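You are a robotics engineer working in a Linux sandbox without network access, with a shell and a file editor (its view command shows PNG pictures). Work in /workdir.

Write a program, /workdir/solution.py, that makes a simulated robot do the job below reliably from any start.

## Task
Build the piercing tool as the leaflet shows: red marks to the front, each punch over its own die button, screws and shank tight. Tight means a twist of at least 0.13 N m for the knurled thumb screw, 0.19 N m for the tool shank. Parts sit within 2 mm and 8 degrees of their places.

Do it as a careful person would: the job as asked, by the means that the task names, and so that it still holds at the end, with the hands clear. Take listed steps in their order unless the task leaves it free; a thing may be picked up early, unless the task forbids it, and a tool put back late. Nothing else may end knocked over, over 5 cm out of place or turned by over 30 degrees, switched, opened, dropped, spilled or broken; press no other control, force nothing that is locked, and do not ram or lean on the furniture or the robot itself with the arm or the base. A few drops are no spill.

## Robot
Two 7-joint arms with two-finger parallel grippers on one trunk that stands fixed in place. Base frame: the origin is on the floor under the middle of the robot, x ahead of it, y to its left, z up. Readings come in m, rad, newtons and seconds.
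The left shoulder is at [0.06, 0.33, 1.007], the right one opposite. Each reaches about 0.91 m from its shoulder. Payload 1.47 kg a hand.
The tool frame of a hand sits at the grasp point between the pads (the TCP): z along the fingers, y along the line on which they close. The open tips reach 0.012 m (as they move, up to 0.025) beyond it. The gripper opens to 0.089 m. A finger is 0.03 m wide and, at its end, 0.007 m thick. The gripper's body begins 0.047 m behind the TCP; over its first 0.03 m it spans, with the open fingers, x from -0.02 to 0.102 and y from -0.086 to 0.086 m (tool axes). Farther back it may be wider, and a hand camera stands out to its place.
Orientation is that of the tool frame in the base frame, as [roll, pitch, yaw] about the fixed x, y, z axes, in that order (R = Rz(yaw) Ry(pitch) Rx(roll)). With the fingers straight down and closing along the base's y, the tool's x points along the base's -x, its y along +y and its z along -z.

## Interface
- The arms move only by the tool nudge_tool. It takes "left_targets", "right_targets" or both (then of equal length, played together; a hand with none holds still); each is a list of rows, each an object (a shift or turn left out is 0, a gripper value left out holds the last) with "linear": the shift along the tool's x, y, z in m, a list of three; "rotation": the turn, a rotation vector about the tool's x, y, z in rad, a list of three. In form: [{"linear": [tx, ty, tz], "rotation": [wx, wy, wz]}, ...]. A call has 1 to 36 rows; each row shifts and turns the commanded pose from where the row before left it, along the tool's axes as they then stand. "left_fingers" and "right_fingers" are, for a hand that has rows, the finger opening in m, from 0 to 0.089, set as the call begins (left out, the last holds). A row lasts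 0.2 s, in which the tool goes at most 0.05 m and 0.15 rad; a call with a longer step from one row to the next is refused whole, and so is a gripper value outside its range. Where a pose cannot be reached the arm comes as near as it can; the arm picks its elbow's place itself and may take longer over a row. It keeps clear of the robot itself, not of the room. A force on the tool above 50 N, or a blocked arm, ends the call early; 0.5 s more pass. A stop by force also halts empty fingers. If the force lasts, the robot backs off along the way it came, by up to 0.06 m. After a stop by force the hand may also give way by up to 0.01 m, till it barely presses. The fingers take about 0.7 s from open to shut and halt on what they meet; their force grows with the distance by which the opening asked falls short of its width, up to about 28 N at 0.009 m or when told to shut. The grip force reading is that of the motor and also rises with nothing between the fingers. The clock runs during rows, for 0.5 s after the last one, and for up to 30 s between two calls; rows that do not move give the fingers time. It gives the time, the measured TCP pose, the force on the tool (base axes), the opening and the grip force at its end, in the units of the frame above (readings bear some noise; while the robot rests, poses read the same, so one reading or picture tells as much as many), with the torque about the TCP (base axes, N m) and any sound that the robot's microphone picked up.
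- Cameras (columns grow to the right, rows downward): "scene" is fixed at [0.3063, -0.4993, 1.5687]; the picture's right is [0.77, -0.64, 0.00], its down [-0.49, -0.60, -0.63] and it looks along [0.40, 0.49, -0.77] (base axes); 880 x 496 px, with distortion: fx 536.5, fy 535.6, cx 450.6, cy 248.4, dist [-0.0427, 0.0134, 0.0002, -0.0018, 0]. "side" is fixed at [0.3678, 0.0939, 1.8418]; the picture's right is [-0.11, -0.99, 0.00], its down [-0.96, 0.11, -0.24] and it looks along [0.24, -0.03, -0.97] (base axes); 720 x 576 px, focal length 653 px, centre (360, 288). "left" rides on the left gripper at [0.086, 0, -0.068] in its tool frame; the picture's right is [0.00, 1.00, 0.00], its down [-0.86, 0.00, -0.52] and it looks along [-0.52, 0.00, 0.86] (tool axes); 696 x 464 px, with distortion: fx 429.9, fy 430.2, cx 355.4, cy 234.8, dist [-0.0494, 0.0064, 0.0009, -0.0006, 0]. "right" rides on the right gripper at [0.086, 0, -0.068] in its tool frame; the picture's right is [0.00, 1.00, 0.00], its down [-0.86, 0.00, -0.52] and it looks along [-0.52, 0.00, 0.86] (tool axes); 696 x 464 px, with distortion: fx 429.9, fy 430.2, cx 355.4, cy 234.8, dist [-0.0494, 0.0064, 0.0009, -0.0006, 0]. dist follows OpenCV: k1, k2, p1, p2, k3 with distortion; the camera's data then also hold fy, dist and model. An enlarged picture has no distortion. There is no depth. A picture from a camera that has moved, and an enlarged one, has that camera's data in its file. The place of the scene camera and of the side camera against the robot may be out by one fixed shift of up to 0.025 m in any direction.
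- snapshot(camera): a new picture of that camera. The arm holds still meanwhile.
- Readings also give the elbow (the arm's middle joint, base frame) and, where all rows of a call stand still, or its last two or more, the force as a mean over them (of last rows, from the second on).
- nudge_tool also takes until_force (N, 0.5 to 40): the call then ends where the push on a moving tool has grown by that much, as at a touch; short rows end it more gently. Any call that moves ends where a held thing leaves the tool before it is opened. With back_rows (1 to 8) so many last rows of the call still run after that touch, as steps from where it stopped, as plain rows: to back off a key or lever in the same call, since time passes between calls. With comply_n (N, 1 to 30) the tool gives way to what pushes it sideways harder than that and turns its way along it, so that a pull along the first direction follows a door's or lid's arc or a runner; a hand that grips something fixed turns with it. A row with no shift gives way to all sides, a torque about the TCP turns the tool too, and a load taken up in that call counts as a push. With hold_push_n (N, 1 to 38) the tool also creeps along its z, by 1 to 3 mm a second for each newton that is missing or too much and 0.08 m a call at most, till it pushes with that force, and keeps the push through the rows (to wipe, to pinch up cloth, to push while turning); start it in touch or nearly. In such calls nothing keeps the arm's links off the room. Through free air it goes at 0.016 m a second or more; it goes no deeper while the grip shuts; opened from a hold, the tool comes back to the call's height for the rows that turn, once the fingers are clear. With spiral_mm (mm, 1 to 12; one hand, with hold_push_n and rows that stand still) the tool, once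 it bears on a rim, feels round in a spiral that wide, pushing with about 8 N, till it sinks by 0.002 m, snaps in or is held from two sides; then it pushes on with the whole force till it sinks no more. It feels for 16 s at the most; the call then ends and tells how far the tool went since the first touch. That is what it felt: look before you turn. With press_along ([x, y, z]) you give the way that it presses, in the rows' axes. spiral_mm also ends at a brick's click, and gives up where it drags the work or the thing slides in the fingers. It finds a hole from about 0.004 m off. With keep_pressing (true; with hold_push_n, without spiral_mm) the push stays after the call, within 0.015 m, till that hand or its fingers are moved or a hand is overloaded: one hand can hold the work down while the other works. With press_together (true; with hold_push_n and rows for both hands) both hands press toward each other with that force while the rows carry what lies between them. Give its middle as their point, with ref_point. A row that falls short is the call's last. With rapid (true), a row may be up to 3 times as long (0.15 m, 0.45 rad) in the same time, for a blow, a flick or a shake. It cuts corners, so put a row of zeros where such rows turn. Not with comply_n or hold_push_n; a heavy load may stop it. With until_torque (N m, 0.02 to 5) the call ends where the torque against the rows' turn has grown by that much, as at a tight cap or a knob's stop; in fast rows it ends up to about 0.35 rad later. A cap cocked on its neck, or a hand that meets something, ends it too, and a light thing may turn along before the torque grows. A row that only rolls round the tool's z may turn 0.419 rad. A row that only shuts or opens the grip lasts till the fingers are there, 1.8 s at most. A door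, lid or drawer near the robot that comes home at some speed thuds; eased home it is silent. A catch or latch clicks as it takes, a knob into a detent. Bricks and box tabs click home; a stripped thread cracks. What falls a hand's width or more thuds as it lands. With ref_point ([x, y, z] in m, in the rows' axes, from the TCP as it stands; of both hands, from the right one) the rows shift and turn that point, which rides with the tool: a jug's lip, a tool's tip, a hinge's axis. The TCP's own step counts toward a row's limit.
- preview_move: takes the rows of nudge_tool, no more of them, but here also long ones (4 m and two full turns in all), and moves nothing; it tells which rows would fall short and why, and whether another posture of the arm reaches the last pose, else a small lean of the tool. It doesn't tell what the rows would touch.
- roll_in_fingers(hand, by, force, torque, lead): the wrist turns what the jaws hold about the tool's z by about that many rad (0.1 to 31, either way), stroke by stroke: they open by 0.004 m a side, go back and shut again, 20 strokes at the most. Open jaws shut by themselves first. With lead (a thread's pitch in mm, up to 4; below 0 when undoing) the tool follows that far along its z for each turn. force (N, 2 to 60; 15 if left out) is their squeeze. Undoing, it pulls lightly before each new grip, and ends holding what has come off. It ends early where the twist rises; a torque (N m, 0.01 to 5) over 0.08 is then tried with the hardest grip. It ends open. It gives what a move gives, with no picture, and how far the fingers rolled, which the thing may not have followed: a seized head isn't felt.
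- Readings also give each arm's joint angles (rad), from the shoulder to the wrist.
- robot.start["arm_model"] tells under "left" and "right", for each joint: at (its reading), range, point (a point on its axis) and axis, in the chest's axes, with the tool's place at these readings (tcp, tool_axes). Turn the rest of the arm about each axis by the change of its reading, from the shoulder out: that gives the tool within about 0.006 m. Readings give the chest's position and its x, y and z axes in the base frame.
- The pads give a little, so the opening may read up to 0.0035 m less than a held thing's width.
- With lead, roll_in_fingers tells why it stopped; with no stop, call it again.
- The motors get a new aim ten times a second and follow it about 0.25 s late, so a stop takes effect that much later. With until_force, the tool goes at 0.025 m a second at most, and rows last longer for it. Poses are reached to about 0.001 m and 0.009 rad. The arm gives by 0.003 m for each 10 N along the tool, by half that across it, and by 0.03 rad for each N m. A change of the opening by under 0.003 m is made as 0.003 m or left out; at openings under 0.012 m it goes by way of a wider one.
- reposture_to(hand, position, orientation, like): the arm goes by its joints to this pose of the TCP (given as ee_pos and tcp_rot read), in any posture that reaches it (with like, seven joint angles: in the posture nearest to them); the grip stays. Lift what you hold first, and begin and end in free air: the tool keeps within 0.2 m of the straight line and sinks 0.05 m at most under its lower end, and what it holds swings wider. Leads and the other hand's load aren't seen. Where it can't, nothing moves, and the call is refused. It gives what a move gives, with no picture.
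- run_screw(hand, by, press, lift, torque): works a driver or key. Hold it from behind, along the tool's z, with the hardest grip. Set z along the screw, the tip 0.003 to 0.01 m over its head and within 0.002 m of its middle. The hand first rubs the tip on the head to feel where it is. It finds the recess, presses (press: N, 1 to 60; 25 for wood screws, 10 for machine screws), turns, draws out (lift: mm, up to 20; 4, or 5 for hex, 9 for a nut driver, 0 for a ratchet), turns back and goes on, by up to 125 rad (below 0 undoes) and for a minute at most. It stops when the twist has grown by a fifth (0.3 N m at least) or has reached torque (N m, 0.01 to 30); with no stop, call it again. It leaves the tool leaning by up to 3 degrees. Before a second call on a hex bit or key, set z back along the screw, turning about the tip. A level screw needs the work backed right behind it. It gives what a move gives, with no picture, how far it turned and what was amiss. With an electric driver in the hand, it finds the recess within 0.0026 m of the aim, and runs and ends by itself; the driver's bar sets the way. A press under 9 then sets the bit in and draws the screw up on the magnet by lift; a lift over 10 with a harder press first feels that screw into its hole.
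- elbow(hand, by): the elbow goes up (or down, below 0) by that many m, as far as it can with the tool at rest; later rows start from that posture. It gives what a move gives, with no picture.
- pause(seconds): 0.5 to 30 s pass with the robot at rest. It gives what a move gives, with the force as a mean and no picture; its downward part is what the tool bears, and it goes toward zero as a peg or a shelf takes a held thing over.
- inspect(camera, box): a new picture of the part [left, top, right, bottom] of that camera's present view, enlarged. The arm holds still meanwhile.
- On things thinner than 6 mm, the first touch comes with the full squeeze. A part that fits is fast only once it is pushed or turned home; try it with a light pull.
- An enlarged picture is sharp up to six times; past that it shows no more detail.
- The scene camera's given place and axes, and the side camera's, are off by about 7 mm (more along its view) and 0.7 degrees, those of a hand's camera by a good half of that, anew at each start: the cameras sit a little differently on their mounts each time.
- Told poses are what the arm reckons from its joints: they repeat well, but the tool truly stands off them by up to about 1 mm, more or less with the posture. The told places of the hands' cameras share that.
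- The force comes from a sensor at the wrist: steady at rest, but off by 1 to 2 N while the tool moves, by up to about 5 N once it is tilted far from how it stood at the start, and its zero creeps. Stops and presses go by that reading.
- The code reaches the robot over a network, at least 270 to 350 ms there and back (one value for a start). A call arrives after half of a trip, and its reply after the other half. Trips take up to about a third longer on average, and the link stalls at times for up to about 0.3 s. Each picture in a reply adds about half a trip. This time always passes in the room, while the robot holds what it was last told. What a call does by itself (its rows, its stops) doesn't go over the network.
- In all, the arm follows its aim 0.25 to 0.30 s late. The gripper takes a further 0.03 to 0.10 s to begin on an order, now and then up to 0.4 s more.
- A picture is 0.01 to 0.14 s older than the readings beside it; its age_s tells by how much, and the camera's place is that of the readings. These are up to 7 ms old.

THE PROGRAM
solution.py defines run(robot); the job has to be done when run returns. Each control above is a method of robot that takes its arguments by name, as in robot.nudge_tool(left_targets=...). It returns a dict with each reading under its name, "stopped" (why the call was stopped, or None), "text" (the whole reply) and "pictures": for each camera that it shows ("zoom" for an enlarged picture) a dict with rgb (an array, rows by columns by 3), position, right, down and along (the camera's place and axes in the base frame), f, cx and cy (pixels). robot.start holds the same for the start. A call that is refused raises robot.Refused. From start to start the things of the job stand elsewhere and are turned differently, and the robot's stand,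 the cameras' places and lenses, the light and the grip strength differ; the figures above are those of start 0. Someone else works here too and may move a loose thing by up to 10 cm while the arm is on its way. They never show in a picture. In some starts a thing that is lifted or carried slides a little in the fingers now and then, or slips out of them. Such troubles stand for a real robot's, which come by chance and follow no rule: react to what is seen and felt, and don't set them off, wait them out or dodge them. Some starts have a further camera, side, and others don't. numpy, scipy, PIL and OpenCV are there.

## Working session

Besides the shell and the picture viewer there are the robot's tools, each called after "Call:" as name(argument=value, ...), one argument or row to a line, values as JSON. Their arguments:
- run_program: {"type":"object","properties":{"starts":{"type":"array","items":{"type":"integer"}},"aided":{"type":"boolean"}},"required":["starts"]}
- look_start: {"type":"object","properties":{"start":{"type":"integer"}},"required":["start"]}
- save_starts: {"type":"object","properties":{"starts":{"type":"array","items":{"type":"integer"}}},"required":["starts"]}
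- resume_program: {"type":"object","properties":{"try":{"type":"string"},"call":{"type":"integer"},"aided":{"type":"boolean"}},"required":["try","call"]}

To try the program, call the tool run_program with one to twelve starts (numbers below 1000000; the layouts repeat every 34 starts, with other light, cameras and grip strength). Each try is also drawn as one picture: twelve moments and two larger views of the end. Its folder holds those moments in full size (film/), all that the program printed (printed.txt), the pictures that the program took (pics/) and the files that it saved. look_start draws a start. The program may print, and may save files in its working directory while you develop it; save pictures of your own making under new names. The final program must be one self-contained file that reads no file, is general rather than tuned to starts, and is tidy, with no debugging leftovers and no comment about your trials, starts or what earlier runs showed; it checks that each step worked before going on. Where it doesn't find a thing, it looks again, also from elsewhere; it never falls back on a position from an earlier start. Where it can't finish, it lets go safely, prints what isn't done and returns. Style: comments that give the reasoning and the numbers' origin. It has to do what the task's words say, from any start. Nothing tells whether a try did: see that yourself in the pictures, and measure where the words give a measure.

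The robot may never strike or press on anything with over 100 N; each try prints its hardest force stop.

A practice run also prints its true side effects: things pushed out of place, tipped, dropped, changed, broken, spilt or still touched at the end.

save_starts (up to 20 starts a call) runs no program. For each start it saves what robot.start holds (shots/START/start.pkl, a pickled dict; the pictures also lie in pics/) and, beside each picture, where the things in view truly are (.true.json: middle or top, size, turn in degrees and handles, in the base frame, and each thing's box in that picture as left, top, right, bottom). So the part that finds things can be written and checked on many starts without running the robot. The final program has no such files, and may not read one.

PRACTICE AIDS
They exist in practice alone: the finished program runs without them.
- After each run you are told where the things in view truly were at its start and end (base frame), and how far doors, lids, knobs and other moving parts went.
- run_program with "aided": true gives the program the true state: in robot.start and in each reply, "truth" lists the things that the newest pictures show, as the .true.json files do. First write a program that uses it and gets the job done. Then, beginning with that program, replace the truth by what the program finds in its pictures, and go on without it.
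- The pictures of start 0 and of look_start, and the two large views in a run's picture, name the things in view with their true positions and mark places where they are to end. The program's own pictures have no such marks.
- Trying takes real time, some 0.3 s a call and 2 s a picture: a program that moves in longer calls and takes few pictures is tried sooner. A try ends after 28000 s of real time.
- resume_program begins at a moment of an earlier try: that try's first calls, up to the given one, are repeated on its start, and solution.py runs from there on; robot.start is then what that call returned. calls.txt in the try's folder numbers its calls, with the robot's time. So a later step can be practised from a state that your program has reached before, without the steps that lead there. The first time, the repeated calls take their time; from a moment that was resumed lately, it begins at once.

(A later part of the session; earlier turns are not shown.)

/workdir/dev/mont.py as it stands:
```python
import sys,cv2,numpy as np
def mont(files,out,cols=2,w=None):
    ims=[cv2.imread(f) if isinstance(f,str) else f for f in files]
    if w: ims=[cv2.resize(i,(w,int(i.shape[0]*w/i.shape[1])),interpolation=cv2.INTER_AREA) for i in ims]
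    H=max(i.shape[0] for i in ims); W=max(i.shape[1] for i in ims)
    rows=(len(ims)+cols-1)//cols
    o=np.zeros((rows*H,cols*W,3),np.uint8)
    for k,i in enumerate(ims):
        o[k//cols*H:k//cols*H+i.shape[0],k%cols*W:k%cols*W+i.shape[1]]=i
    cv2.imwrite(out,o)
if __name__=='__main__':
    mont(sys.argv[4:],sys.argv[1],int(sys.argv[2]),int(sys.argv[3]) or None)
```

View /workdir/v/m.png

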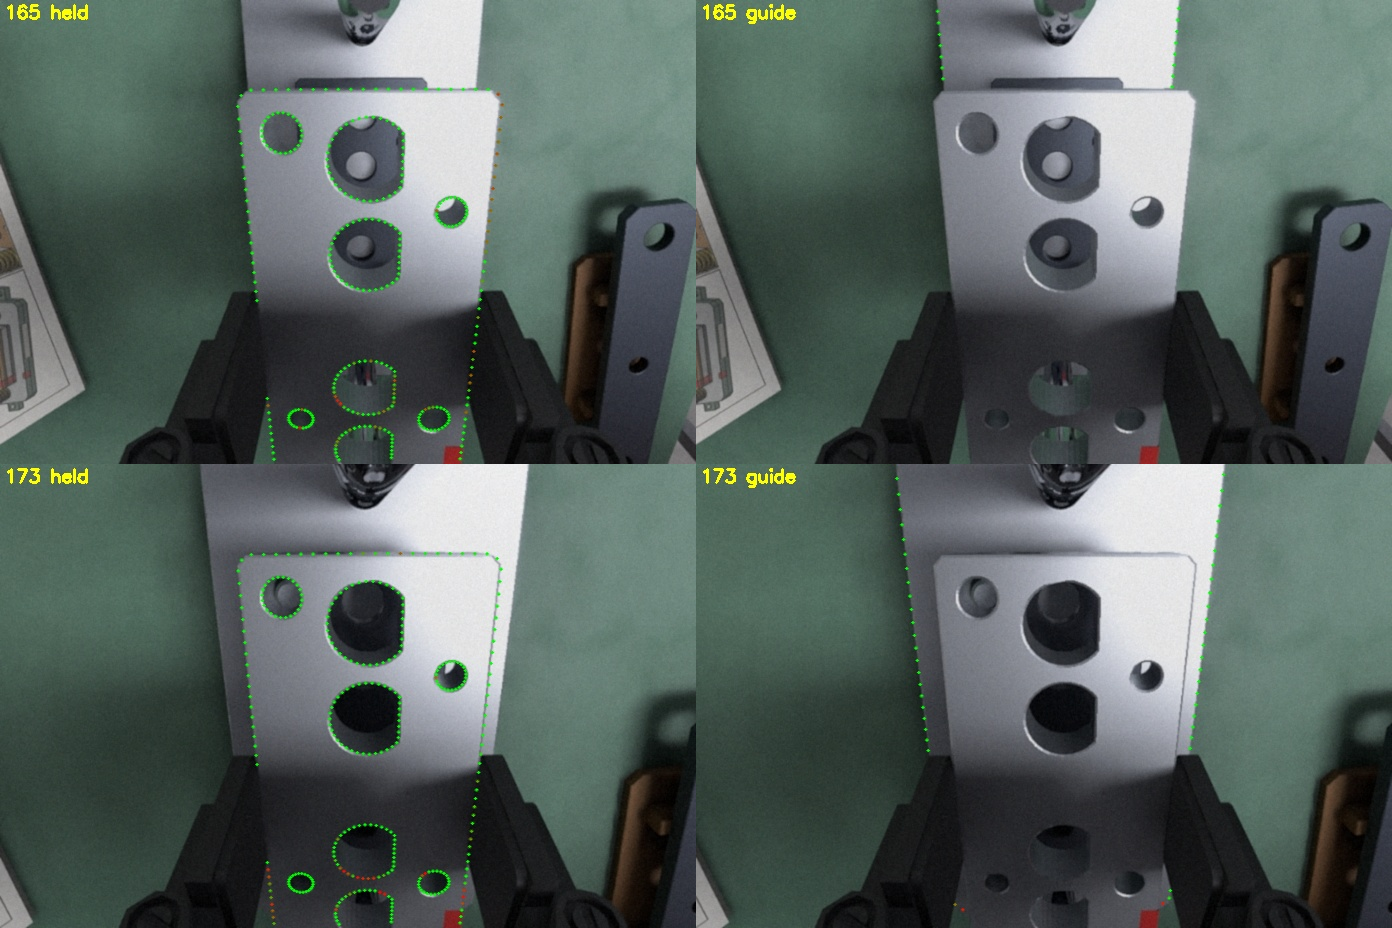

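```bash
cd /workdir && cat src/c_vision.py
```

```text
# ---------------------------------------------------------------- vision
# How far a first guess may be off, along (m) and about (rad) the thing's own axes.
FREE = (0.03, 0.03, 0.03, 0.5, 0.5, 0.5)
LEVEL = (0.03, 0.03, 0.03, 1e-4, 1e-4, 0.5)
# Widths of the search for edges (mm), round by round, from a rough and from a good guess.
SEARCH = (3, 3, 2, 2, 1.4, 1, 0.7, 0.5, 0.35, 0.3, 0.3)
REFINE = (1, 0.7, 0.5, 0.35, 0.25, 0.2, 0.2)


class View:
    """One picture with the camera that took it."""

    def __init__(self, picture, tool, mount, gap):
        self.tool, self.mount, self.gap = tool, mount, gap
        self.fingers = [solid.moved(tool) for solid in finger_solids(gap)]
        self.focal = np.array([picture['f'], picture.get('fy', picture['f'])])
        self.centre = np.array([picture['cx'], picture['cy']]) - 0.5
        self.lens = picture.get('dist', [0] * 5)
        self.rgb = picture['rgb'].astype(np.float32)
        # Edges are judged on a log scale, so that shade and exposure matter little;
        # the offset keeps the grain of dark areas down.
        self.tone = np.log(cv2.GaussianBlur(self.rgb, (0, 0), 0.8) + 25)

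    @property
    def camera(self):
        return self.tool @ self.mount

    def project(self, points):
        local = carry(inverse(self.camera), points)
        x, y = np.moveaxis(local[..., :2] / np.maximum(local[..., 2:], 1e-3), -1, 0)
        k1, k2, p1, p2, k3 = self.lens
        r2 = np.minimum(x * x + y * y, 2)
        scale = 1 + r2 * (k1 + r2 * (k2 + r2 * k3))
        bent = np.stack([x * scale + 2 * p1 * x * y + p2 * (r2 + 2 * x * x),
                         y * scale + 2 * p2 * x * y + p1 * (r2 + 2 * y * y)], -1)
        return bent * self.focal + self.centre

    def sees(self, points, hidden_by=()):
        """Which points lie in the picture with nothing known in front of them."""
        pixels, eye = self.project(points), self.camera[:3, 3]
        seen = ((pixels > 3) & (pixels < np.array(self.rgb.shape[1::-1]) - 4)).all(-1)
        for solid in hidden_by:
            seen &= ~solid.hides(eye, points, -0.2 * MM)
        return seen

    def colours(self, points):
        return sample(self.rgb, self.project(points)[None])[0]


def sample(image, pixels):
    pixels = pixels.astype(np.float32)
    return cv2.remap(image, pixels[..., 0], pixels[..., 1], cv2.INTER_LINEAR,
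                     borderMode=cv2.BORDER_REPLICATE)


def measure_edges(view, shape, frame, blur, hidden_by=()):
    """Look to either side of each visible edge point for the picture's edge.

    Returns the points, the directions across the line of sight in which they were
    searched, the distances to the edges found (m), how plain these are (0 to 1) and
    the loops that the points belong to.
    """
    eye = view.camera[:3, 3]
    points, tangents, loops = shape.edges(carry(inverse(frame), eye))
    points, tangents = carry(frame, points), tangents @ frame[:3, :3].T
    seen = view.sees(points, [s.moved(frame) for s in shape.solids] + list(hidden_by))
    points, tangents = points[seen], tangents[seen]
    across = unit(np.cross(tangents, points - eye))
    if not len(points):
        return points, across, np.zeros(0), np.zeros(0), loops[seen]
    pixel = np.median(np.linalg.norm(points - eye, axis=1)) / view.focal[0]
    blur = max(blur, pixel)
    step = max(0.7 * pixel, blur / 6)
    offsets = np.arange(-np.ceil(3 * blur / step), np.ceil(3 * blur / step) + 1) * step
    borders = np.r_[offsets - step / 2, offsets[-1] + step / 2]
    lines = points[:, None] + borders[:, None] * across[:, None]
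    tones = sum(sample(view.tone, view.project(lines + along * tangents[:, None]))
                for along in np.array([-1, 0, 1]) * max(1.5 * pixel, 0.3 * MM)) / 3
    # Change of tone over about the width of a sharp edge.
    change = np.linalg.norm(np.diff(tones, axis=1), axis=2) * max(1, 2.5 * pixel / step)
    # Peaks count, and a faint edge nearly as much as a strong one beside it.
    crest = (change / (ndimage.maximum_filter1d(change, 5, axis=1) + 1e-9)) ** 4
    plain = crest * change ** 2 / (change ** 2 + 0.15 ** 2)
    votes = plain * np.exp(-0.5 * (offsets / blur) ** 2)
    found = (votes ** 2 @ offsets) / ((votes ** 2).sum(1) + 1e-12)
    return points, across, found, votes.max(1), loops[seen]


# support: the share of the edges that were found. spread: the covariance of the pose in its own axes.
Fit = namedtuple('Fit', 'frame support spread')


def fit(views, shape, frame, blurs, doubt=FREE, hidden_by=()):
    """Move a shape till its edges lie on those of the pictures.

    blurs: the widths of the search (mm), round by round. doubt: how far off the first
    guess may be along and about its own axes, or the covariance of that.
    """
    spread = np.diag(np.square(doubt)) if np.ndim(doubt) == 1 else doubt
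    result, prior, state = Fit(frame, 0.0, spread), np.linalg.inv(spread), np.zeros(6)
    for blur in np.asarray(blurs) * MM:
        measured = [measure_edges(view, shape, frame, blur, view.fingers + list(hidden_by)) for view in views]
        points, across, found, plain, _ = map(np.concatenate, zip(*measured))
        if len(found) < 12:
            break
        rows = np.hstack([across @ frame[:3, :3], np.cross(points - frame[:3, 3], across) @ frame[:3, :3]])
        change = np.zeros(6)
        for _ in range(4):
            # Neighbouring points share their errors, so each counts as if it were 2 blurs off.
            weight = plain / (1 + ((found - rows @ change) / (0.5 * blur)) ** 2) / (2 * blur) ** 2
            spread = np.linalg.inv((rows.T * weight) @ rows + prior)
            change = spread @ ((rows.T * weight) @ found - prior @ state)
        state += change
        frame = changed(frame, change)
        result = Fit(frame, plain.mean(), spread)
    return result


def fit_around(view, shape, frame, doubt, hidden_by):
    """A fine fit from guesses up to 3 mm to any side, since long edges alone would hold a wrong one in place."""
    shifts = [np.array([x, y, 0]) * MM for x, y in product((0, -3, -1.5, 1.5, 3), repeat=2)]
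    fits = [fit([view], shape, frame @ pose(shift), SEARCH[4:] + (0.2,), doubt, hidden_by) for shift in shifts]
    # Support varies by about 0.05 by chance, and only more than that counts against the first guess.
    return max(fits, key=lambda found: found.support + 0.05 * (found is fits[0]) - 15 * apart(frame, found.frame)[0])


def turned_to_lines(view, shape, frame):
    """A frame turned about its z till the shape's lines, each averaged along its length, look sharpest."""
    frames = [frame @ at_mm(yaw=yaw) for yaw in np.arange(-15, 15, 0.5) * DEG]
    total = 0
    for start, end in shape.lines:
        across = np.outer(np.arange(-0.6, 0.6, 0.07) * MM, unit(np.cross(EZ, end - start)))
        strip = np.linspace(start, end, 29)[2:-2, None] + across
        tones = np.array([sample(view.tone, view.project(carry(turned, strip))).mean(0) for turned in frames])
        sharpness = (np.diff(tones, axis=1) ** 2).sum((1, 2)) + 1e-9
        total += sharpness / sharpness.mean()
    return frames[np.argmax(total)] if shape.lines else frame


def fit_near(view, shape, frame):
    """The best fit from guesses all round a frame, as a camera may be 10 mm off its place; or None.

    A true fit finds 0.7 to 0.95 of the edges, one that has slipped along the long ones about half.
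    """
    if shape is PADS:
        view = copy(view)
        view.fingers = []
    fits = []
    for shift in sorted(product(range(-12, 13, 6), repeat=3), key=np.linalg.norm):
        fits.append(fit([view], shape, frame @ at_mm(*shift), SEARCH, (0.01,) * 3 + (0.02,) * 3))
        if fits[-1].support > 0.8:
            break
    return max((found for found in fits if found.support > 0.5), key=lambda found: found.support, default=None)


def shift_to_pads(view):
    """Shift a view's camera on its tool, in place, till it shows the open pads where they are."""
    pads = view.tool @ PADS_ON_TOOL
    found = fit_near(view, PADS, pads)
    if found:
        view.mount[:3, 3] += (pads - found.frame)[:3, 3] @ view.tool[:3, :3]


def calibrate(views, base):
    """Find where the camera of these views sits on its tool, in place, and return the base's pose.

    Each view shows the level base from another side, and the open pads at their known
    place. Told poses are off by up to 1 mm and bevels blur the base's size, hence its
    distance, so every sighting is allowed that much for itself.
    """
    mount, sightings = views[0].mount, []
    for view, shape in product(views, (BASE, PADS)):
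        found = fit_near(view, shape, base if shape is BASE else view.tool @ PADS_ON_TOOL)
        if found:
            sight = np.r_[carry(inverse(found.frame), view.camera[:3, 3]), 0, 0, 0] * 0.008
            slack = np.diag(np.square([0.5 * MM] * 3 + [DEG, DEG, 0.1 * DEG if shape is BASE else DEG]))
            weigh = np.linalg.cholesky(np.linalg.inv(found.spread + slack + np.outer(sight, sight))).T
            sightings.append((view.tool, inverse(view.camera) @ found.frame, shape is BASE, weigh))
    if sum(is_base for _, _, is_base, _ in sightings) < 2:
        raise Trouble('the base cannot be made out from close by')

    def poses(state):
        return changed(mount, state[:6]), changed(base, np.insert(state[6:], 3, [0, 0]))

    def misses(state):
        camera, place = poses(state)
        return np.concatenate([state[:6] / np.repeat([5 * MM, DEG], 3)] + [
            weigh @ difference(tool @ camera @ seen, place if is_base else tool @ PADS_ON_TOOL)
            for tool, seen, is_base, weigh in sightings])
    mount[:], base = poses(least_squares(misses, np.zeros(10), loss='soft_l1', x_scale=MM).x)
    return base


def likeness(views, shape, frame, hidden_by=(), least=0.3, lenience=0.5):
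    """How well the pictures bear out a shape at a pose, from 0 to 1.

    Every loop counts alike, since the plates differ only in some of their holes. A marked
    plate must show red at its mark. least: the share of the edges that must be in sight.
    lenience: the share of the face that may have another colour than its own.
    """
    edges, tints = [], {shape.hue: [], RED: []}
    for view in views:
        screens = view.fingers + list(hidden_by)
        edges.append(measure_edges(view, shape, frame, 0.6 * MM, screens)[3:])
        for hue, points in ((shape.hue, shape.face), (RED, shape.mark)):
            if hue is not None and points is not None:
                points = carry(frame, points)
                tints[hue] += list(hues(view.colours(points))[view.sees(points, screens), hue])
    plain, loops = map(np.concatenate, zip(*edges))
    if len(plain) < max(least * (~shape.under).sum(), 12):
        return 0.0
    numbers, counts = np.unique(loops, return_counts=True)
    score = np.average([plain[loops == number].mean() for number in numbers], weights=np.minimum(counts, 16))
    return score * np.prod([min(1, lenience + np.mean(tint)) for tint in tints.values() if tint])


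def hues(rgb):
    """How RED, WARM (brass, brown board), GREY, BLUE and BLACK colours are; the green table is none of these."""
    red, green, blue = np.moveaxis(np.log(rgb + 10), -1, 0)
    warm = np.clip((red - blue - 0.3) / 0.2, 0, 1)
    grey = np.clip((0.18 - green + (red + blue) / 2) / 0.1, 0, 1) * (1 - warm)
    return np.clip(np.stack([(red - green - 1.2 * np.abs(green - blue) - 0.2) / 0.3, warm, grey,
                             (blue - red - 0.35) / 0.2, grey * np.clip((100 - rgb.max(-1)) / 30, 0, 1)], -1), 0, 1)


class Plan:
    """Pictures redrawn as one map of the table, each spot from its steepest view.

    The map is true for what lies at one height, or that far above a relief. around: a
    spot to draw a small, fine map of from one picture, in which slanted sight is allowed for.
    """

    def __init__(self, views, height, relief=None, hidden_by=(), around=None):
        if around is None:
            self.cell, self.sight = 2 * MM, 100 * EZ
            x, y = np.meshgrid(np.arange(420, 1080) * MM, np.arange(-540, 700) * MM)
        else:
            self.cell, self.sight = 0.8 * MM, views[0].camera[:3, 3] - np.r_[around, height]
            x, y = np.meshgrid(*np.add.outer(around, np.arange(-140, 140) * self.cell / 2))
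        fine = np.stack([x, y, height + (relief.ground(x, y) if relief else 0 * x)], -1)
        self.points = (fine[::2, ::2] + fine[1::2, 1::2]) / 2
        layers, steepest = np.zeros(self.points.shape[:2] + (7,), np.float32), np.zeros(self.points.shape[:2])
        for view in views:
            # Edges are taken at twice the map's grain, with their direction as a doubled angle.
            pixels = view.project(fine)
            tone = sample(view.tone, pixels)
            slope = cv2.Sobel(tone, -1, 1, 0) / 4 + 1j * cv2.Sobel(tone, -1, 0, 1) / 4
            edge = (slope ** 2).sum(2)
            edge = edge / (np.abs(edge) + 0.09 ** 2)
            drawn = cv2.resize(np.dstack([edge.real, edge.imag, sample(view.rgb, pixels)]).astype(np.float32),
                               None, fx=0.5, fy=0.5, interpolation=cv2.INTER_AREA)
            steep = unit(view.camera[:3, 3] - self.points)[..., 2]
            better = steep > steepest
            better[better] = view.sees(self.points[better])
            better[better] = view.sees(self.points[better], view.fingers + list(hidden_by))
            steepest[better], layers[better] = steep[better], np.hstack([drawn[better, :2], hues(drawn[better, 2:])])
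        layers[..., 2 + RED] = cv2.dilate(layers[..., 2 + RED], np.ones((3, 3)))
        self.size = [2 * fft.next_fast_len(length // 2 + 25, True) for length in steepest.shape]
        self.spectra = fft.rfft2(np.moveaxis(cv2.GaussianBlur(layers, (0, 0), 0.7), 2, 0), self.size)

    def scores(self, shape, frame):
        """How well a shape suits each cell of the map, at a pose that is given from that cell."""
        def on_map(vectors):
            return vectors[:, :2] - vectors[:, 2:] * self.sight[:2] / self.sight[2]

        def cells(points):
            return np.rint(self.size[::-1] / np.array(2) - on_map(carry(frame, points)) / self.cell).astype(np.int32)

        def dots(points, weights):
            pattern = np.zeros(self.size, np.float32)
            np.add.at(pattern, tuple((cells(points)[:, ::-1] % self.size).T), weights / len(points))
            return pattern
        eye = carry(inverse(frame), self.sight)
        points, tangents = map(np.vstack, zip(shape.edges(eye)[:2], *shape.grain))
        seen = ~np.any([solid.hides(eye, points, -0.2 * MM) for solid in shape.solids], 0)
        ways = on_map(tangents[seen] @ frame[:3, :3].T) @ [1, 1j]
        edge = -np.exp(2j * np.angle(ways)) * np.abs(ways) / np.abs(ways).mean()
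        patterns = {0: dots(points[seen], edge.real), 1: dots(points[seen], edge.imag)}
        if shape.walls:
            # A small part has its colour all over, and what is round it has not; but much else is grey.
            body = np.zeros(self.size, np.uint8)
            for corners, *heights in shape.walls:
                ends = np.vstack([np.insert(corners, 2, z, 1) for z in heights]) * MM
                cv2.fillConvexPoly(body, cv2.convexHull(cells(ends)), 1)
            ring = cv2.dilate(body, np.ones((3, 3)), iterations=round(4 * MM / self.cell)) - body
            patterns[2 + shape.hue] = np.float32(0.4 * (shape.hue != GREY) * (body / body.sum() - ring / ring.sum()))
        else:
            patterns[2 + shape.hue] = dots(shape.face, 0.3)
        if shape.mark is not None:
            patterns[2 + RED] = dots(shape.mark, 0.15)
        scores = fft.irfft2(sum(self.spectra[layer] * fft.rfft2(patterns[layer]) for layer in patterns), self.size)
        return fft.ifftshift(scores)[:self.points.shape[0], :self.points.shape[1]]


def matches(plans, shape, yaws, count, posture=None):
    """The likeliest poses of a shape on maps of one area. posture: from the map, which else cuts its top."""
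    posture = pose(-shape.points[0] * EZ) if posture is None else posture
    found, best = [], []
    for frame in pose(axes=turn(np.outer(yaws * DEG, EZ))) @ posture:
        scores = sum(plan.scores(shape, frame) for plan in plans)
        for _ in range(max(3, count // 3)):
            _, score, _, cell = cv2.minMaxLoc(scores)
            cv2.circle(scores, cell, 8, -9, -1)
            found.append((score, shifted(frame, plans[0].points[cell[1], cell[0]])))
    for _, frame in sorted(found, key=lambda match: -match[0]):
        if len(best) < count and all(np.any(apart(frame, other) > (5 * plans[0].cell, 20 * DEG)) for other in best):
            best.append(frame)
    return best
```

```bash
cd /workdir && cat dev/m65.py; echo ------; cat dev/m66.py; echo -----; cat dev/common.py; echo ----; cat dev/h.py
```

```text
exec(open('/workdir/dev/common.py').read())
import re
for run in ('runs/045_start5','runs/041_start3'):
    V=loadviews(run); sc=Scene(); prev={}
    for l in open(run+'/log.txt'):
        m=re.match(r'(\d+) guide (.*)',l)
        if not m: continue
        n=int(m[1]); d=dict.__getitem__(V,n)[0]; view=V[n]
        for k,f in view.things.items(): sc.things[k].frame=f
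        part=sc.things[d['held']]; part.frame=view.tool@d['in_hand']; g=sc.things[part.guide]
        if np.linalg.norm((part.frame-g.frame)[:2,3])>0.1: continue
        t=time.time(); f=fit_around(view,g.shape,g.frame,(1*MM,1*MM,0.5*MM,1e-4,1e-4,0.3*DEG),sc.solids(g))
        old=np.array(m[2].split(']')[0][1:].split(),float); new=difference(g.frame,f.frame)[:3]*1e3
        if np.hypot(*(old-new)[:2])>0.35: print(run[5:8],n,part.name,d['arm'],old,m[2].split()[-1],'->',np.round(new,2),'%.2f %.1fs'%(f.support,time.time()-t))
------
exec(open('/workdir/dev/common.py').read())
run='runs/041_start3'; V=loadviews(run); sc=Scene(); ims=[]
for n in (102,284,291,656):
    d=dict.__getitem__(V,n)[0]; view=V[n]
    for k,f in view.things.items(): sc.things[k].frame=f
    part=sc.things[d['held']]; part.frame=view.tool@d['in_hand']; g=sc.things[part.guide]; o=[]
    for x in np.arange(-3,3.1,0.75):
        f=fit([view],g.shape,g.frame@at_mm(x),SEARCH[4:]+(0.2,),(1*MM,1*MM,0.5*MM,1e-4,1e-4,0.3*DEG),sc.solids(g)); dd=difference(g.frame,f.frame)*1e3
        o.append('%.1f:%.2f'%(dd[0],f.support))
    print(n,*o); f=fit_around(view,g.shape,g.frame,(1*MM,1*MM,0.5*MM,1e-4,1e-4,0.3*DEG),sc.solids(g))
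    ims.append(draw(view,[(g.shape,f.frame,sc.solids(g))]))
cv2.imwrite('v/m.png',np.vstack([np.hstack(ims[:2]),np.hstack(ims[2:])]))
-----
import sys,glob,pickle,json,os,time
src=''.join(open(f).read() for f in sorted(glob.glob('/workdir/src/[a-z]_*.py')))
exec(compile(src,'solution_src','exec'))
sys.path.insert(0,'/workdir/dev')
from mont import mont
np.set_printoptions(precision=3,suppress=True,linewidth=160)
def campose(p):
    u,_,vt=np.linalg.svd(np.stack([p['right'],p['down'],p['along']],1)); return pose(p['position'],u@vt)
def draw(view,items,scale=1):
    im=view.rgb[...,::-1].astype(np.uint8).copy()
    if scale!=1: im=cv2.resize(im,None,fx=scale,fy=scale,interpolation=cv2.INTER_CUBIC)
    for it in items:
        shape,frame=it[:2]; hid=it[2] if len(it)>2 else ()
        pts,ac,f,w,_=measure_edges(view,shape,frame,0.4*MM,list(hid)+(view.fingers if shape is not PADS else []))
        if len(pts)==0: continue
        for p,ww in zip(view.project(pts),w):
            q=((p+0.5)*scale-0.5)*16
            cv2.circle(im,(int(q[0]),int(q[1])),14,(0,int(255*min(1,ww*2)),int(255*max(0,1-ww*2))),-1,cv2.LINE_AA,4)
    return im
def loadpics(run):
    out=[]
    for f in sorted(glob.glob(run+'/pics/*.png')):
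        p=json.load(open(f[:-4]+'.json')); p['rgb']=cv2.imread(f)[...,::-1].copy(); p['file']=os.path.basename(f); out.append(p)
    return out
def asview(d):
    v=View.__new__(View); v.__dict__.update(d); return v
def rectify(v,frame,xr,yr,ppm=4,grid=10,gamma=1):
    xs=np.arange(xr[0],xr[1],1/ppm); ys=np.arange(yr[1],yr[0],-1/ppm)
    X,Y=np.meshgrid(xs,ys); P=carry(frame,np.stack([X,Y,0*X],-1)*MM)
    im=(255*(sample(v.rgb,v.project(P))/255)**gamma)[...,::-1].astype(np.uint8).copy(); o=im.copy()
    for x in range(int(np.ceil(xr[0]/grid))*grid,int(xr[1]),grid):
        u=int((x-xr[0])*ppm); cv2.line(o,(u,0),(u,9999),(0,255,255) if x else (0,0,255),1)
    for y in range(int(np.ceil(yr[0]/grid))*grid,int(yr[1]),grid):
        u=int((yr[1]-y)*ppm); cv2.line(o,(0,u),(9999,u),(0,255,255) if y else (0,0,255),1)
    im=cv2.addWeighted(im,0.78,o,0.22,0)
    for x in range(int(np.ceil(xr[0]/grid/2))*grid*2,int(xr[1]),2*grid): cv2.putText(im,str(x),(int((x-xr[0])*ppm),12),0,0.4,(0,0,255),1)
    for y in range(int(np.ceil(yr[0]/grid/2))*grid*2,int(yr[1]),2*grid): cv2.putText(im,str(y),(0,int((yr[1]-y)*ppm)),0,0.4,(0,0,255),1)
    return im
def loadlog(run):
    log,truth=pickle.load(open(run+'/log.pkl','rb')); out=[]; mounts={}
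    for name,tag,d in log:
        v=asview(d); v.rgb=v.rgb.astype(np.float32); v.tone=np.log(cv2.GaussianBlur(v.rgb,(0,0),0.8)+25); v.fingers=[q.moved(v.tool) for q in finger_solids(v.gap)]
        v.told=v.mount.copy(); v.mount=mounts.setdefault(name,v.mount.copy()); v.arm=name; v.tag=tag; out.append(v)
    return out,truth
def fs(f): return '%s yaw %.2f tilt %.2f'%(np.round(f[:3,3]*1e3,1),yaw_of(f)/DEG,tilt_of(f)/DEG)
def ds(a,b):
    d=inverse(a)@b; return '%s %s'%(np.round(d[:3,3]*1e3,2),np.round(turn_vector(d[:3,:3])/DEG,2))
def load_job(run,n):
    g=dict(globals()); import io,builtins,base64,zlib
    h=open('/workdir/dev/h.py').read().replace("open('trace.txt','w')","sys.stdout").replace("open('log.txt','w')","sys.stdout")
    exec(compile(h,'h','exec'),globals())
    globals()['STATE']=base64.b64encode(zlib.compress(open(f'{run}/state_{n:04d}.pkl','rb').read()))
    class R: start={}; Refused=Exception
    return make_job(R())
def loadviews(run):
    """Views of a harness run by call number, with .things (frames known at that time)."""
    vs=pickle.load(open(run+'/views.pkl','rb')); files=sorted(glob.glob(run+'/pics/*.png'),key=lambda f:int(os.path.basename(f).split('_')[0]))
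    files=[f for f in files if not os.path.basename(f).startswith('000')][-len(vs):]
    class L(dict):
        def __getitem__(s,n):
            d,f=dict.__getitem__(s,n); p=json.load(open(f[:-4]+'.json')); p['rgb']=cv2.imread(f)[...,::-1].copy()
            v=View(p,d['tool'],d['mount'],d['gap']); v.things=d['things']; v.arm=d['arm']; assert abs(v.focal[0]-d['focal'][0])<1,(f,n); return v
    return L({d['n']:(d,f) for d,f in zip(vs,files)})
def survey_views(run):
    """(first views, {arm: (wide, close)}) of a survey, with trimmed tool poses and the told mounts."""
    V=loadviews(run); ns=sorted(V); vs=[V[n] for n in ns]; raw=[dict.__getitem__(V,n)[0] for n in ns]
    st=pickle.load(open(sorted(glob.glob(run+'/state_*.pkl'))[0],'rb')); arms={a['name']:a for a in st['arms']}
    first=[v for v in vs if v.things['base'] is None]; out={}; k=len(first)
    for name,nw in (('right',len(MAP_SPOTS['right'])),('left',len(MAP_SPOTS['left']))):
        mine=vs[k:k+nw+4]; mount=mine[0].mount.copy()
        for v,d in zip(mine,raw[k:]):
            v.tool=v.tool@d['told']@inverse(arms[name]['told_mount']); v.mount=mount
        out[name]=(mine[:nw],mine[nw:]); k+=nw+4
    return first,out
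----


# ---- development harness
import pickle,time,base64,zlib,traceback
np.set_printoptions(precision=2,suppress=True,linewidth=200)
def fs(f): return 'None' if f is None else '%s yaw %.2f tilt %.2f'%(np.round(f[:3,3]*1e3,1),yaw_of(f)/DEG,tilt_of(f)/DEG)
def ds(a,b):
    d=difference(a,b); return '%s %s'%(np.round(d[:3]*1e3,2),np.round(d[3:]/DEG,2))
def desc(c,part):
    if c is None: return 'none'
    g=c.tool; take=part.frame@g; push=isinstance(c,Push); goal=c.end if push else c.place.frame; put=shifted(take,c.way[-1]) if push else goal@g; w=0 if push else c.width
    return ('FETCH ' if isinstance(c,Fetch) else '')+'%s %.1f %s az%.0f l%.0f at %s w%.0f d%.1f spare %.0f %.0f tw %.0f %.0f to %s y%.0f'%('PUSH' if push else '',c.cost,c.arm.name[0],np.arctan2(g[0,1],-g[1,1])/DEG,np.arcsin(np.clip(g[2,0],-1,1))/DEG,np.round((g@[0,0,tip_reach(w),1])[:3]*1e3).astype(int),w*1e3,0 if push else c.drop*1e3,c.arm.spare_reach(take)*1e3,c.arm.spare_reach(put)*1e3,c.arm.twist(take)/DEG,c.arm.twist(put)/DEG,np.round(goal[:3,3]*1e3).astype(int),wrap(yaw_of(goal)/DEG+90,360))
class Proxy:
    def __init__(s,robot,n=0): s.r=robot; s.n=n; s.start=robot.start; s.Refused=robot.Refused; s.last=robot.start; s.truth={}
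    def __getattr__(s,k):
        f=getattr(s.r,k)
        def call(**kw):
            s.n+=1; r=f(**kw); s.last=r
            h=kw.get('hand') or ('left' if 'left_targets' in kw else 'right' if 'right_targets' in kw else None)
            if h:
                t=' | '.join(l for l in r['text'].split('\n') if not l.startswith(('left_','right_','time','chest','truth')) and 'joints allow' not in l)[:260]
                print(s.n,r['time'],k[:5],h[0],len(kw.get(h+'_targets',[])),{a:b for a,b in kw.items() if not a.endswith('targets') and a not in('position','orientation','like','hand')},np.round(np.array(r[h+'_ee_pos'])*1e3,1),np.array(r[h+'_joint angles']),'F',np.array(r[h+'_wrist_force']),'T',np.array(r[h+'_ft_torque']),'gap',r[h+'_finger_gap'],t,file=TRACE,flush=True)
            for t in r.get('truth') or []: s.truth[t['name']]=t
            return r
        return call
DEV={}; TRACE=open('trace.txt','w')
LOG=open('log.txt','w')
def note(*a,view=None,shape=None,frame=None,hidden=()):
    r=DEV['r']; print(r.n,*a,file=LOG,flush=True)
    if view is not None:
        im=view.rgb[...,::-1].astype(np.uint8).copy()
        if shape is not None:
            pts,ac,f,w,_=measure_edges(view,shape,frame,0.3*MM,list(hidden)+view.fingers)
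            for p,ww in zip(view.project(pts),w):
                cv2.circle(im,(int(p[0]*16),int(p[1]*16)),16,(0,int(255*min(1,ww*2)),int(255*max(0,1-ww*2))),-1,cv2.LINE_AA,4)
        cv2.putText(im,'%d %s'%(r.n,a[0]),(4,18),0,0.6,(0,255,255),2)
        cv2.imwrite('n%04d_%s.jpg'%(r.n,a[0].split()[0]),im)
def snapshot_state(job):
    st={'things':{n:{k:v for k,v in vars(t).items() if k not in ('shape','grips','side_grips','thread','name','seat','guide','entry','drop','turns','twist','leading','stands','rests','reversible','lies')} for n,t in job.scene.things.items()},
        'scene':{k:v for k,v in vars(job.scene).items() if k not in('things','parts','base')},
        'arms':[{k:v for k,v in vars(a).items() if k not in('robot','wide_view')} for a in job.arms],
        'pics':[{'f':a.wide_view.focal[0],'fy':a.wide_view.focal[1],'cx':a.wide_view.centre[0]+.5,'cy':a.wide_view.centre[1]+.5,'dist':a.wide_view.lens} for a in job.arms],
        'job':{k:v for k,v in vars(job).items() if k not in('robot','scene','arms','left','right','held','arm') and not callable(v)},'arm':job.arm.name,
        'held':job.held and job.held.name,'n':job.robot.n}
    pickle.dump(st,open('state_%04d.pkl'%job.robot.n,'wb'))
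def make_job(robot):
    if 'STATE' not in globals():
        DEV['r']=Proxy(robot); return Job(DEV['r'])
    st=pickle.loads(zlib.decompress(base64.b64decode(STATE))); r=DEV['r']=Proxy(robot,st['n'])
    job=Job.__new__(Job); job.robot=r; job.scene=Scene(); vars(job.scene).update(st['scene']); vars(job).update(st['job'])
    for n,d in st['things'].items(): vars(job.scene.things[n]).update({k:v for k,v in d.items() if k not in ("rests","stands")})
    job.arms=[]
    for d,p in zip(st['arms'],st['pics']):
        a=Arm.__new__(Arm); a.bias=np.zeros(6); a.load=None; a.offsets={}; a.tried=[]; vars(a).update(d); a.robot=r; p['rgb']=np.zeros((a.size[1],a.size[0],3)); a.wide_view=View(p,a.tool,a.mount,a.gap); job.arms.append(a)
    job.arms.sort(key=lambda a:a.side); job.right,job.left=job.arms
    for a in job.arms:
        if 'fence' not in vars(a): a.fence=0.55
    job.arm=job.left if st.get('arm')=='left' else job.right; job.troubles=0; job.held=job.scene.things.get(st['held']); return job
_look=globals().get("_look",Arm.look)
VIEWS=[]
def look(self,*a,**k):
    v=_look(self,*a,**k)
    VIEWS.append(dict(n=self.robot.n,arm=self.name,tool=v.tool,mount=self.mount.copy(),told=self.told_mount,gap=v.gap,in_hand=DEV['job'].in_hand if 'job' in DEV else None,held=DEV['job'].held and DEV['job'].held.name,focal=v.focal,centre=v.centre,lens=v.lens,
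        things={n:None if t.frame is None else t.frame.copy() for n,t in DEV['job'].scene.things.items()} if 'job' in DEV else None))
    return v
Arm.look=look
def guarded(body):
    def run(robot):
        job=DEV['job']=make_job(robot)
        try: body(job)
        except Exception: note(traceback.format_exc()); print(traceback.format_exc()[-600:])
        pickle.dump(VIEWS,open('views.pkl','wb')); note('END')
    return run
CHAOS={'arm':False,'rng':np.random.default_rng(1)}
_follow=globals().get("_follow",Arm.follow)
def follow(self,poses,fingers=None,**o):
    if CHAOS['arm'] and self.load and len(poses)>4 and not o and CHAOS['rng'].random()<(0.8 if len(poses)>11 else 1):
        CHAOS['arm']=False; k=int(CHAOS['rng'].integers(1,len(poses)-2)); load=self.load
        _follow(self,poses[:k]); self.load=None
        _follow(self,poses[k:k+2],fingers=max(load+8*MM,0.013)); note('DROP at',k,len(poses),fs(self.tool))
        self.load=load; return _follow(self,[self.aim],fingers=0)
    return _follow(self,poses,fingers,**o)
Arm.follow=follow
def truth_note(job,name):
    t=job.robot.truth.get(name.replace('left ','').replace('right ','')) or job.robot.truth.get(name)
    note('truth',name,t and (t['centre'],t['yaw'],t['tilt']))
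_find=globals().get("_find",Job.find)
def find(self,part):
    try: _find(self,part)
    finally:
        key=part.name.replace('left ','').replace('right ','')
        note('  truth',[(np.round(np.array(t['centre'])*1e3,1).tolist(),t['yaw'],t['tilt']) for n,t in self.robot.truth.items() if key in n],'mid',None if part.frame is None else np.round(part.middle*1e3,1),None if part.frame is None else part.frame[:3,2])
Job.find=find
```

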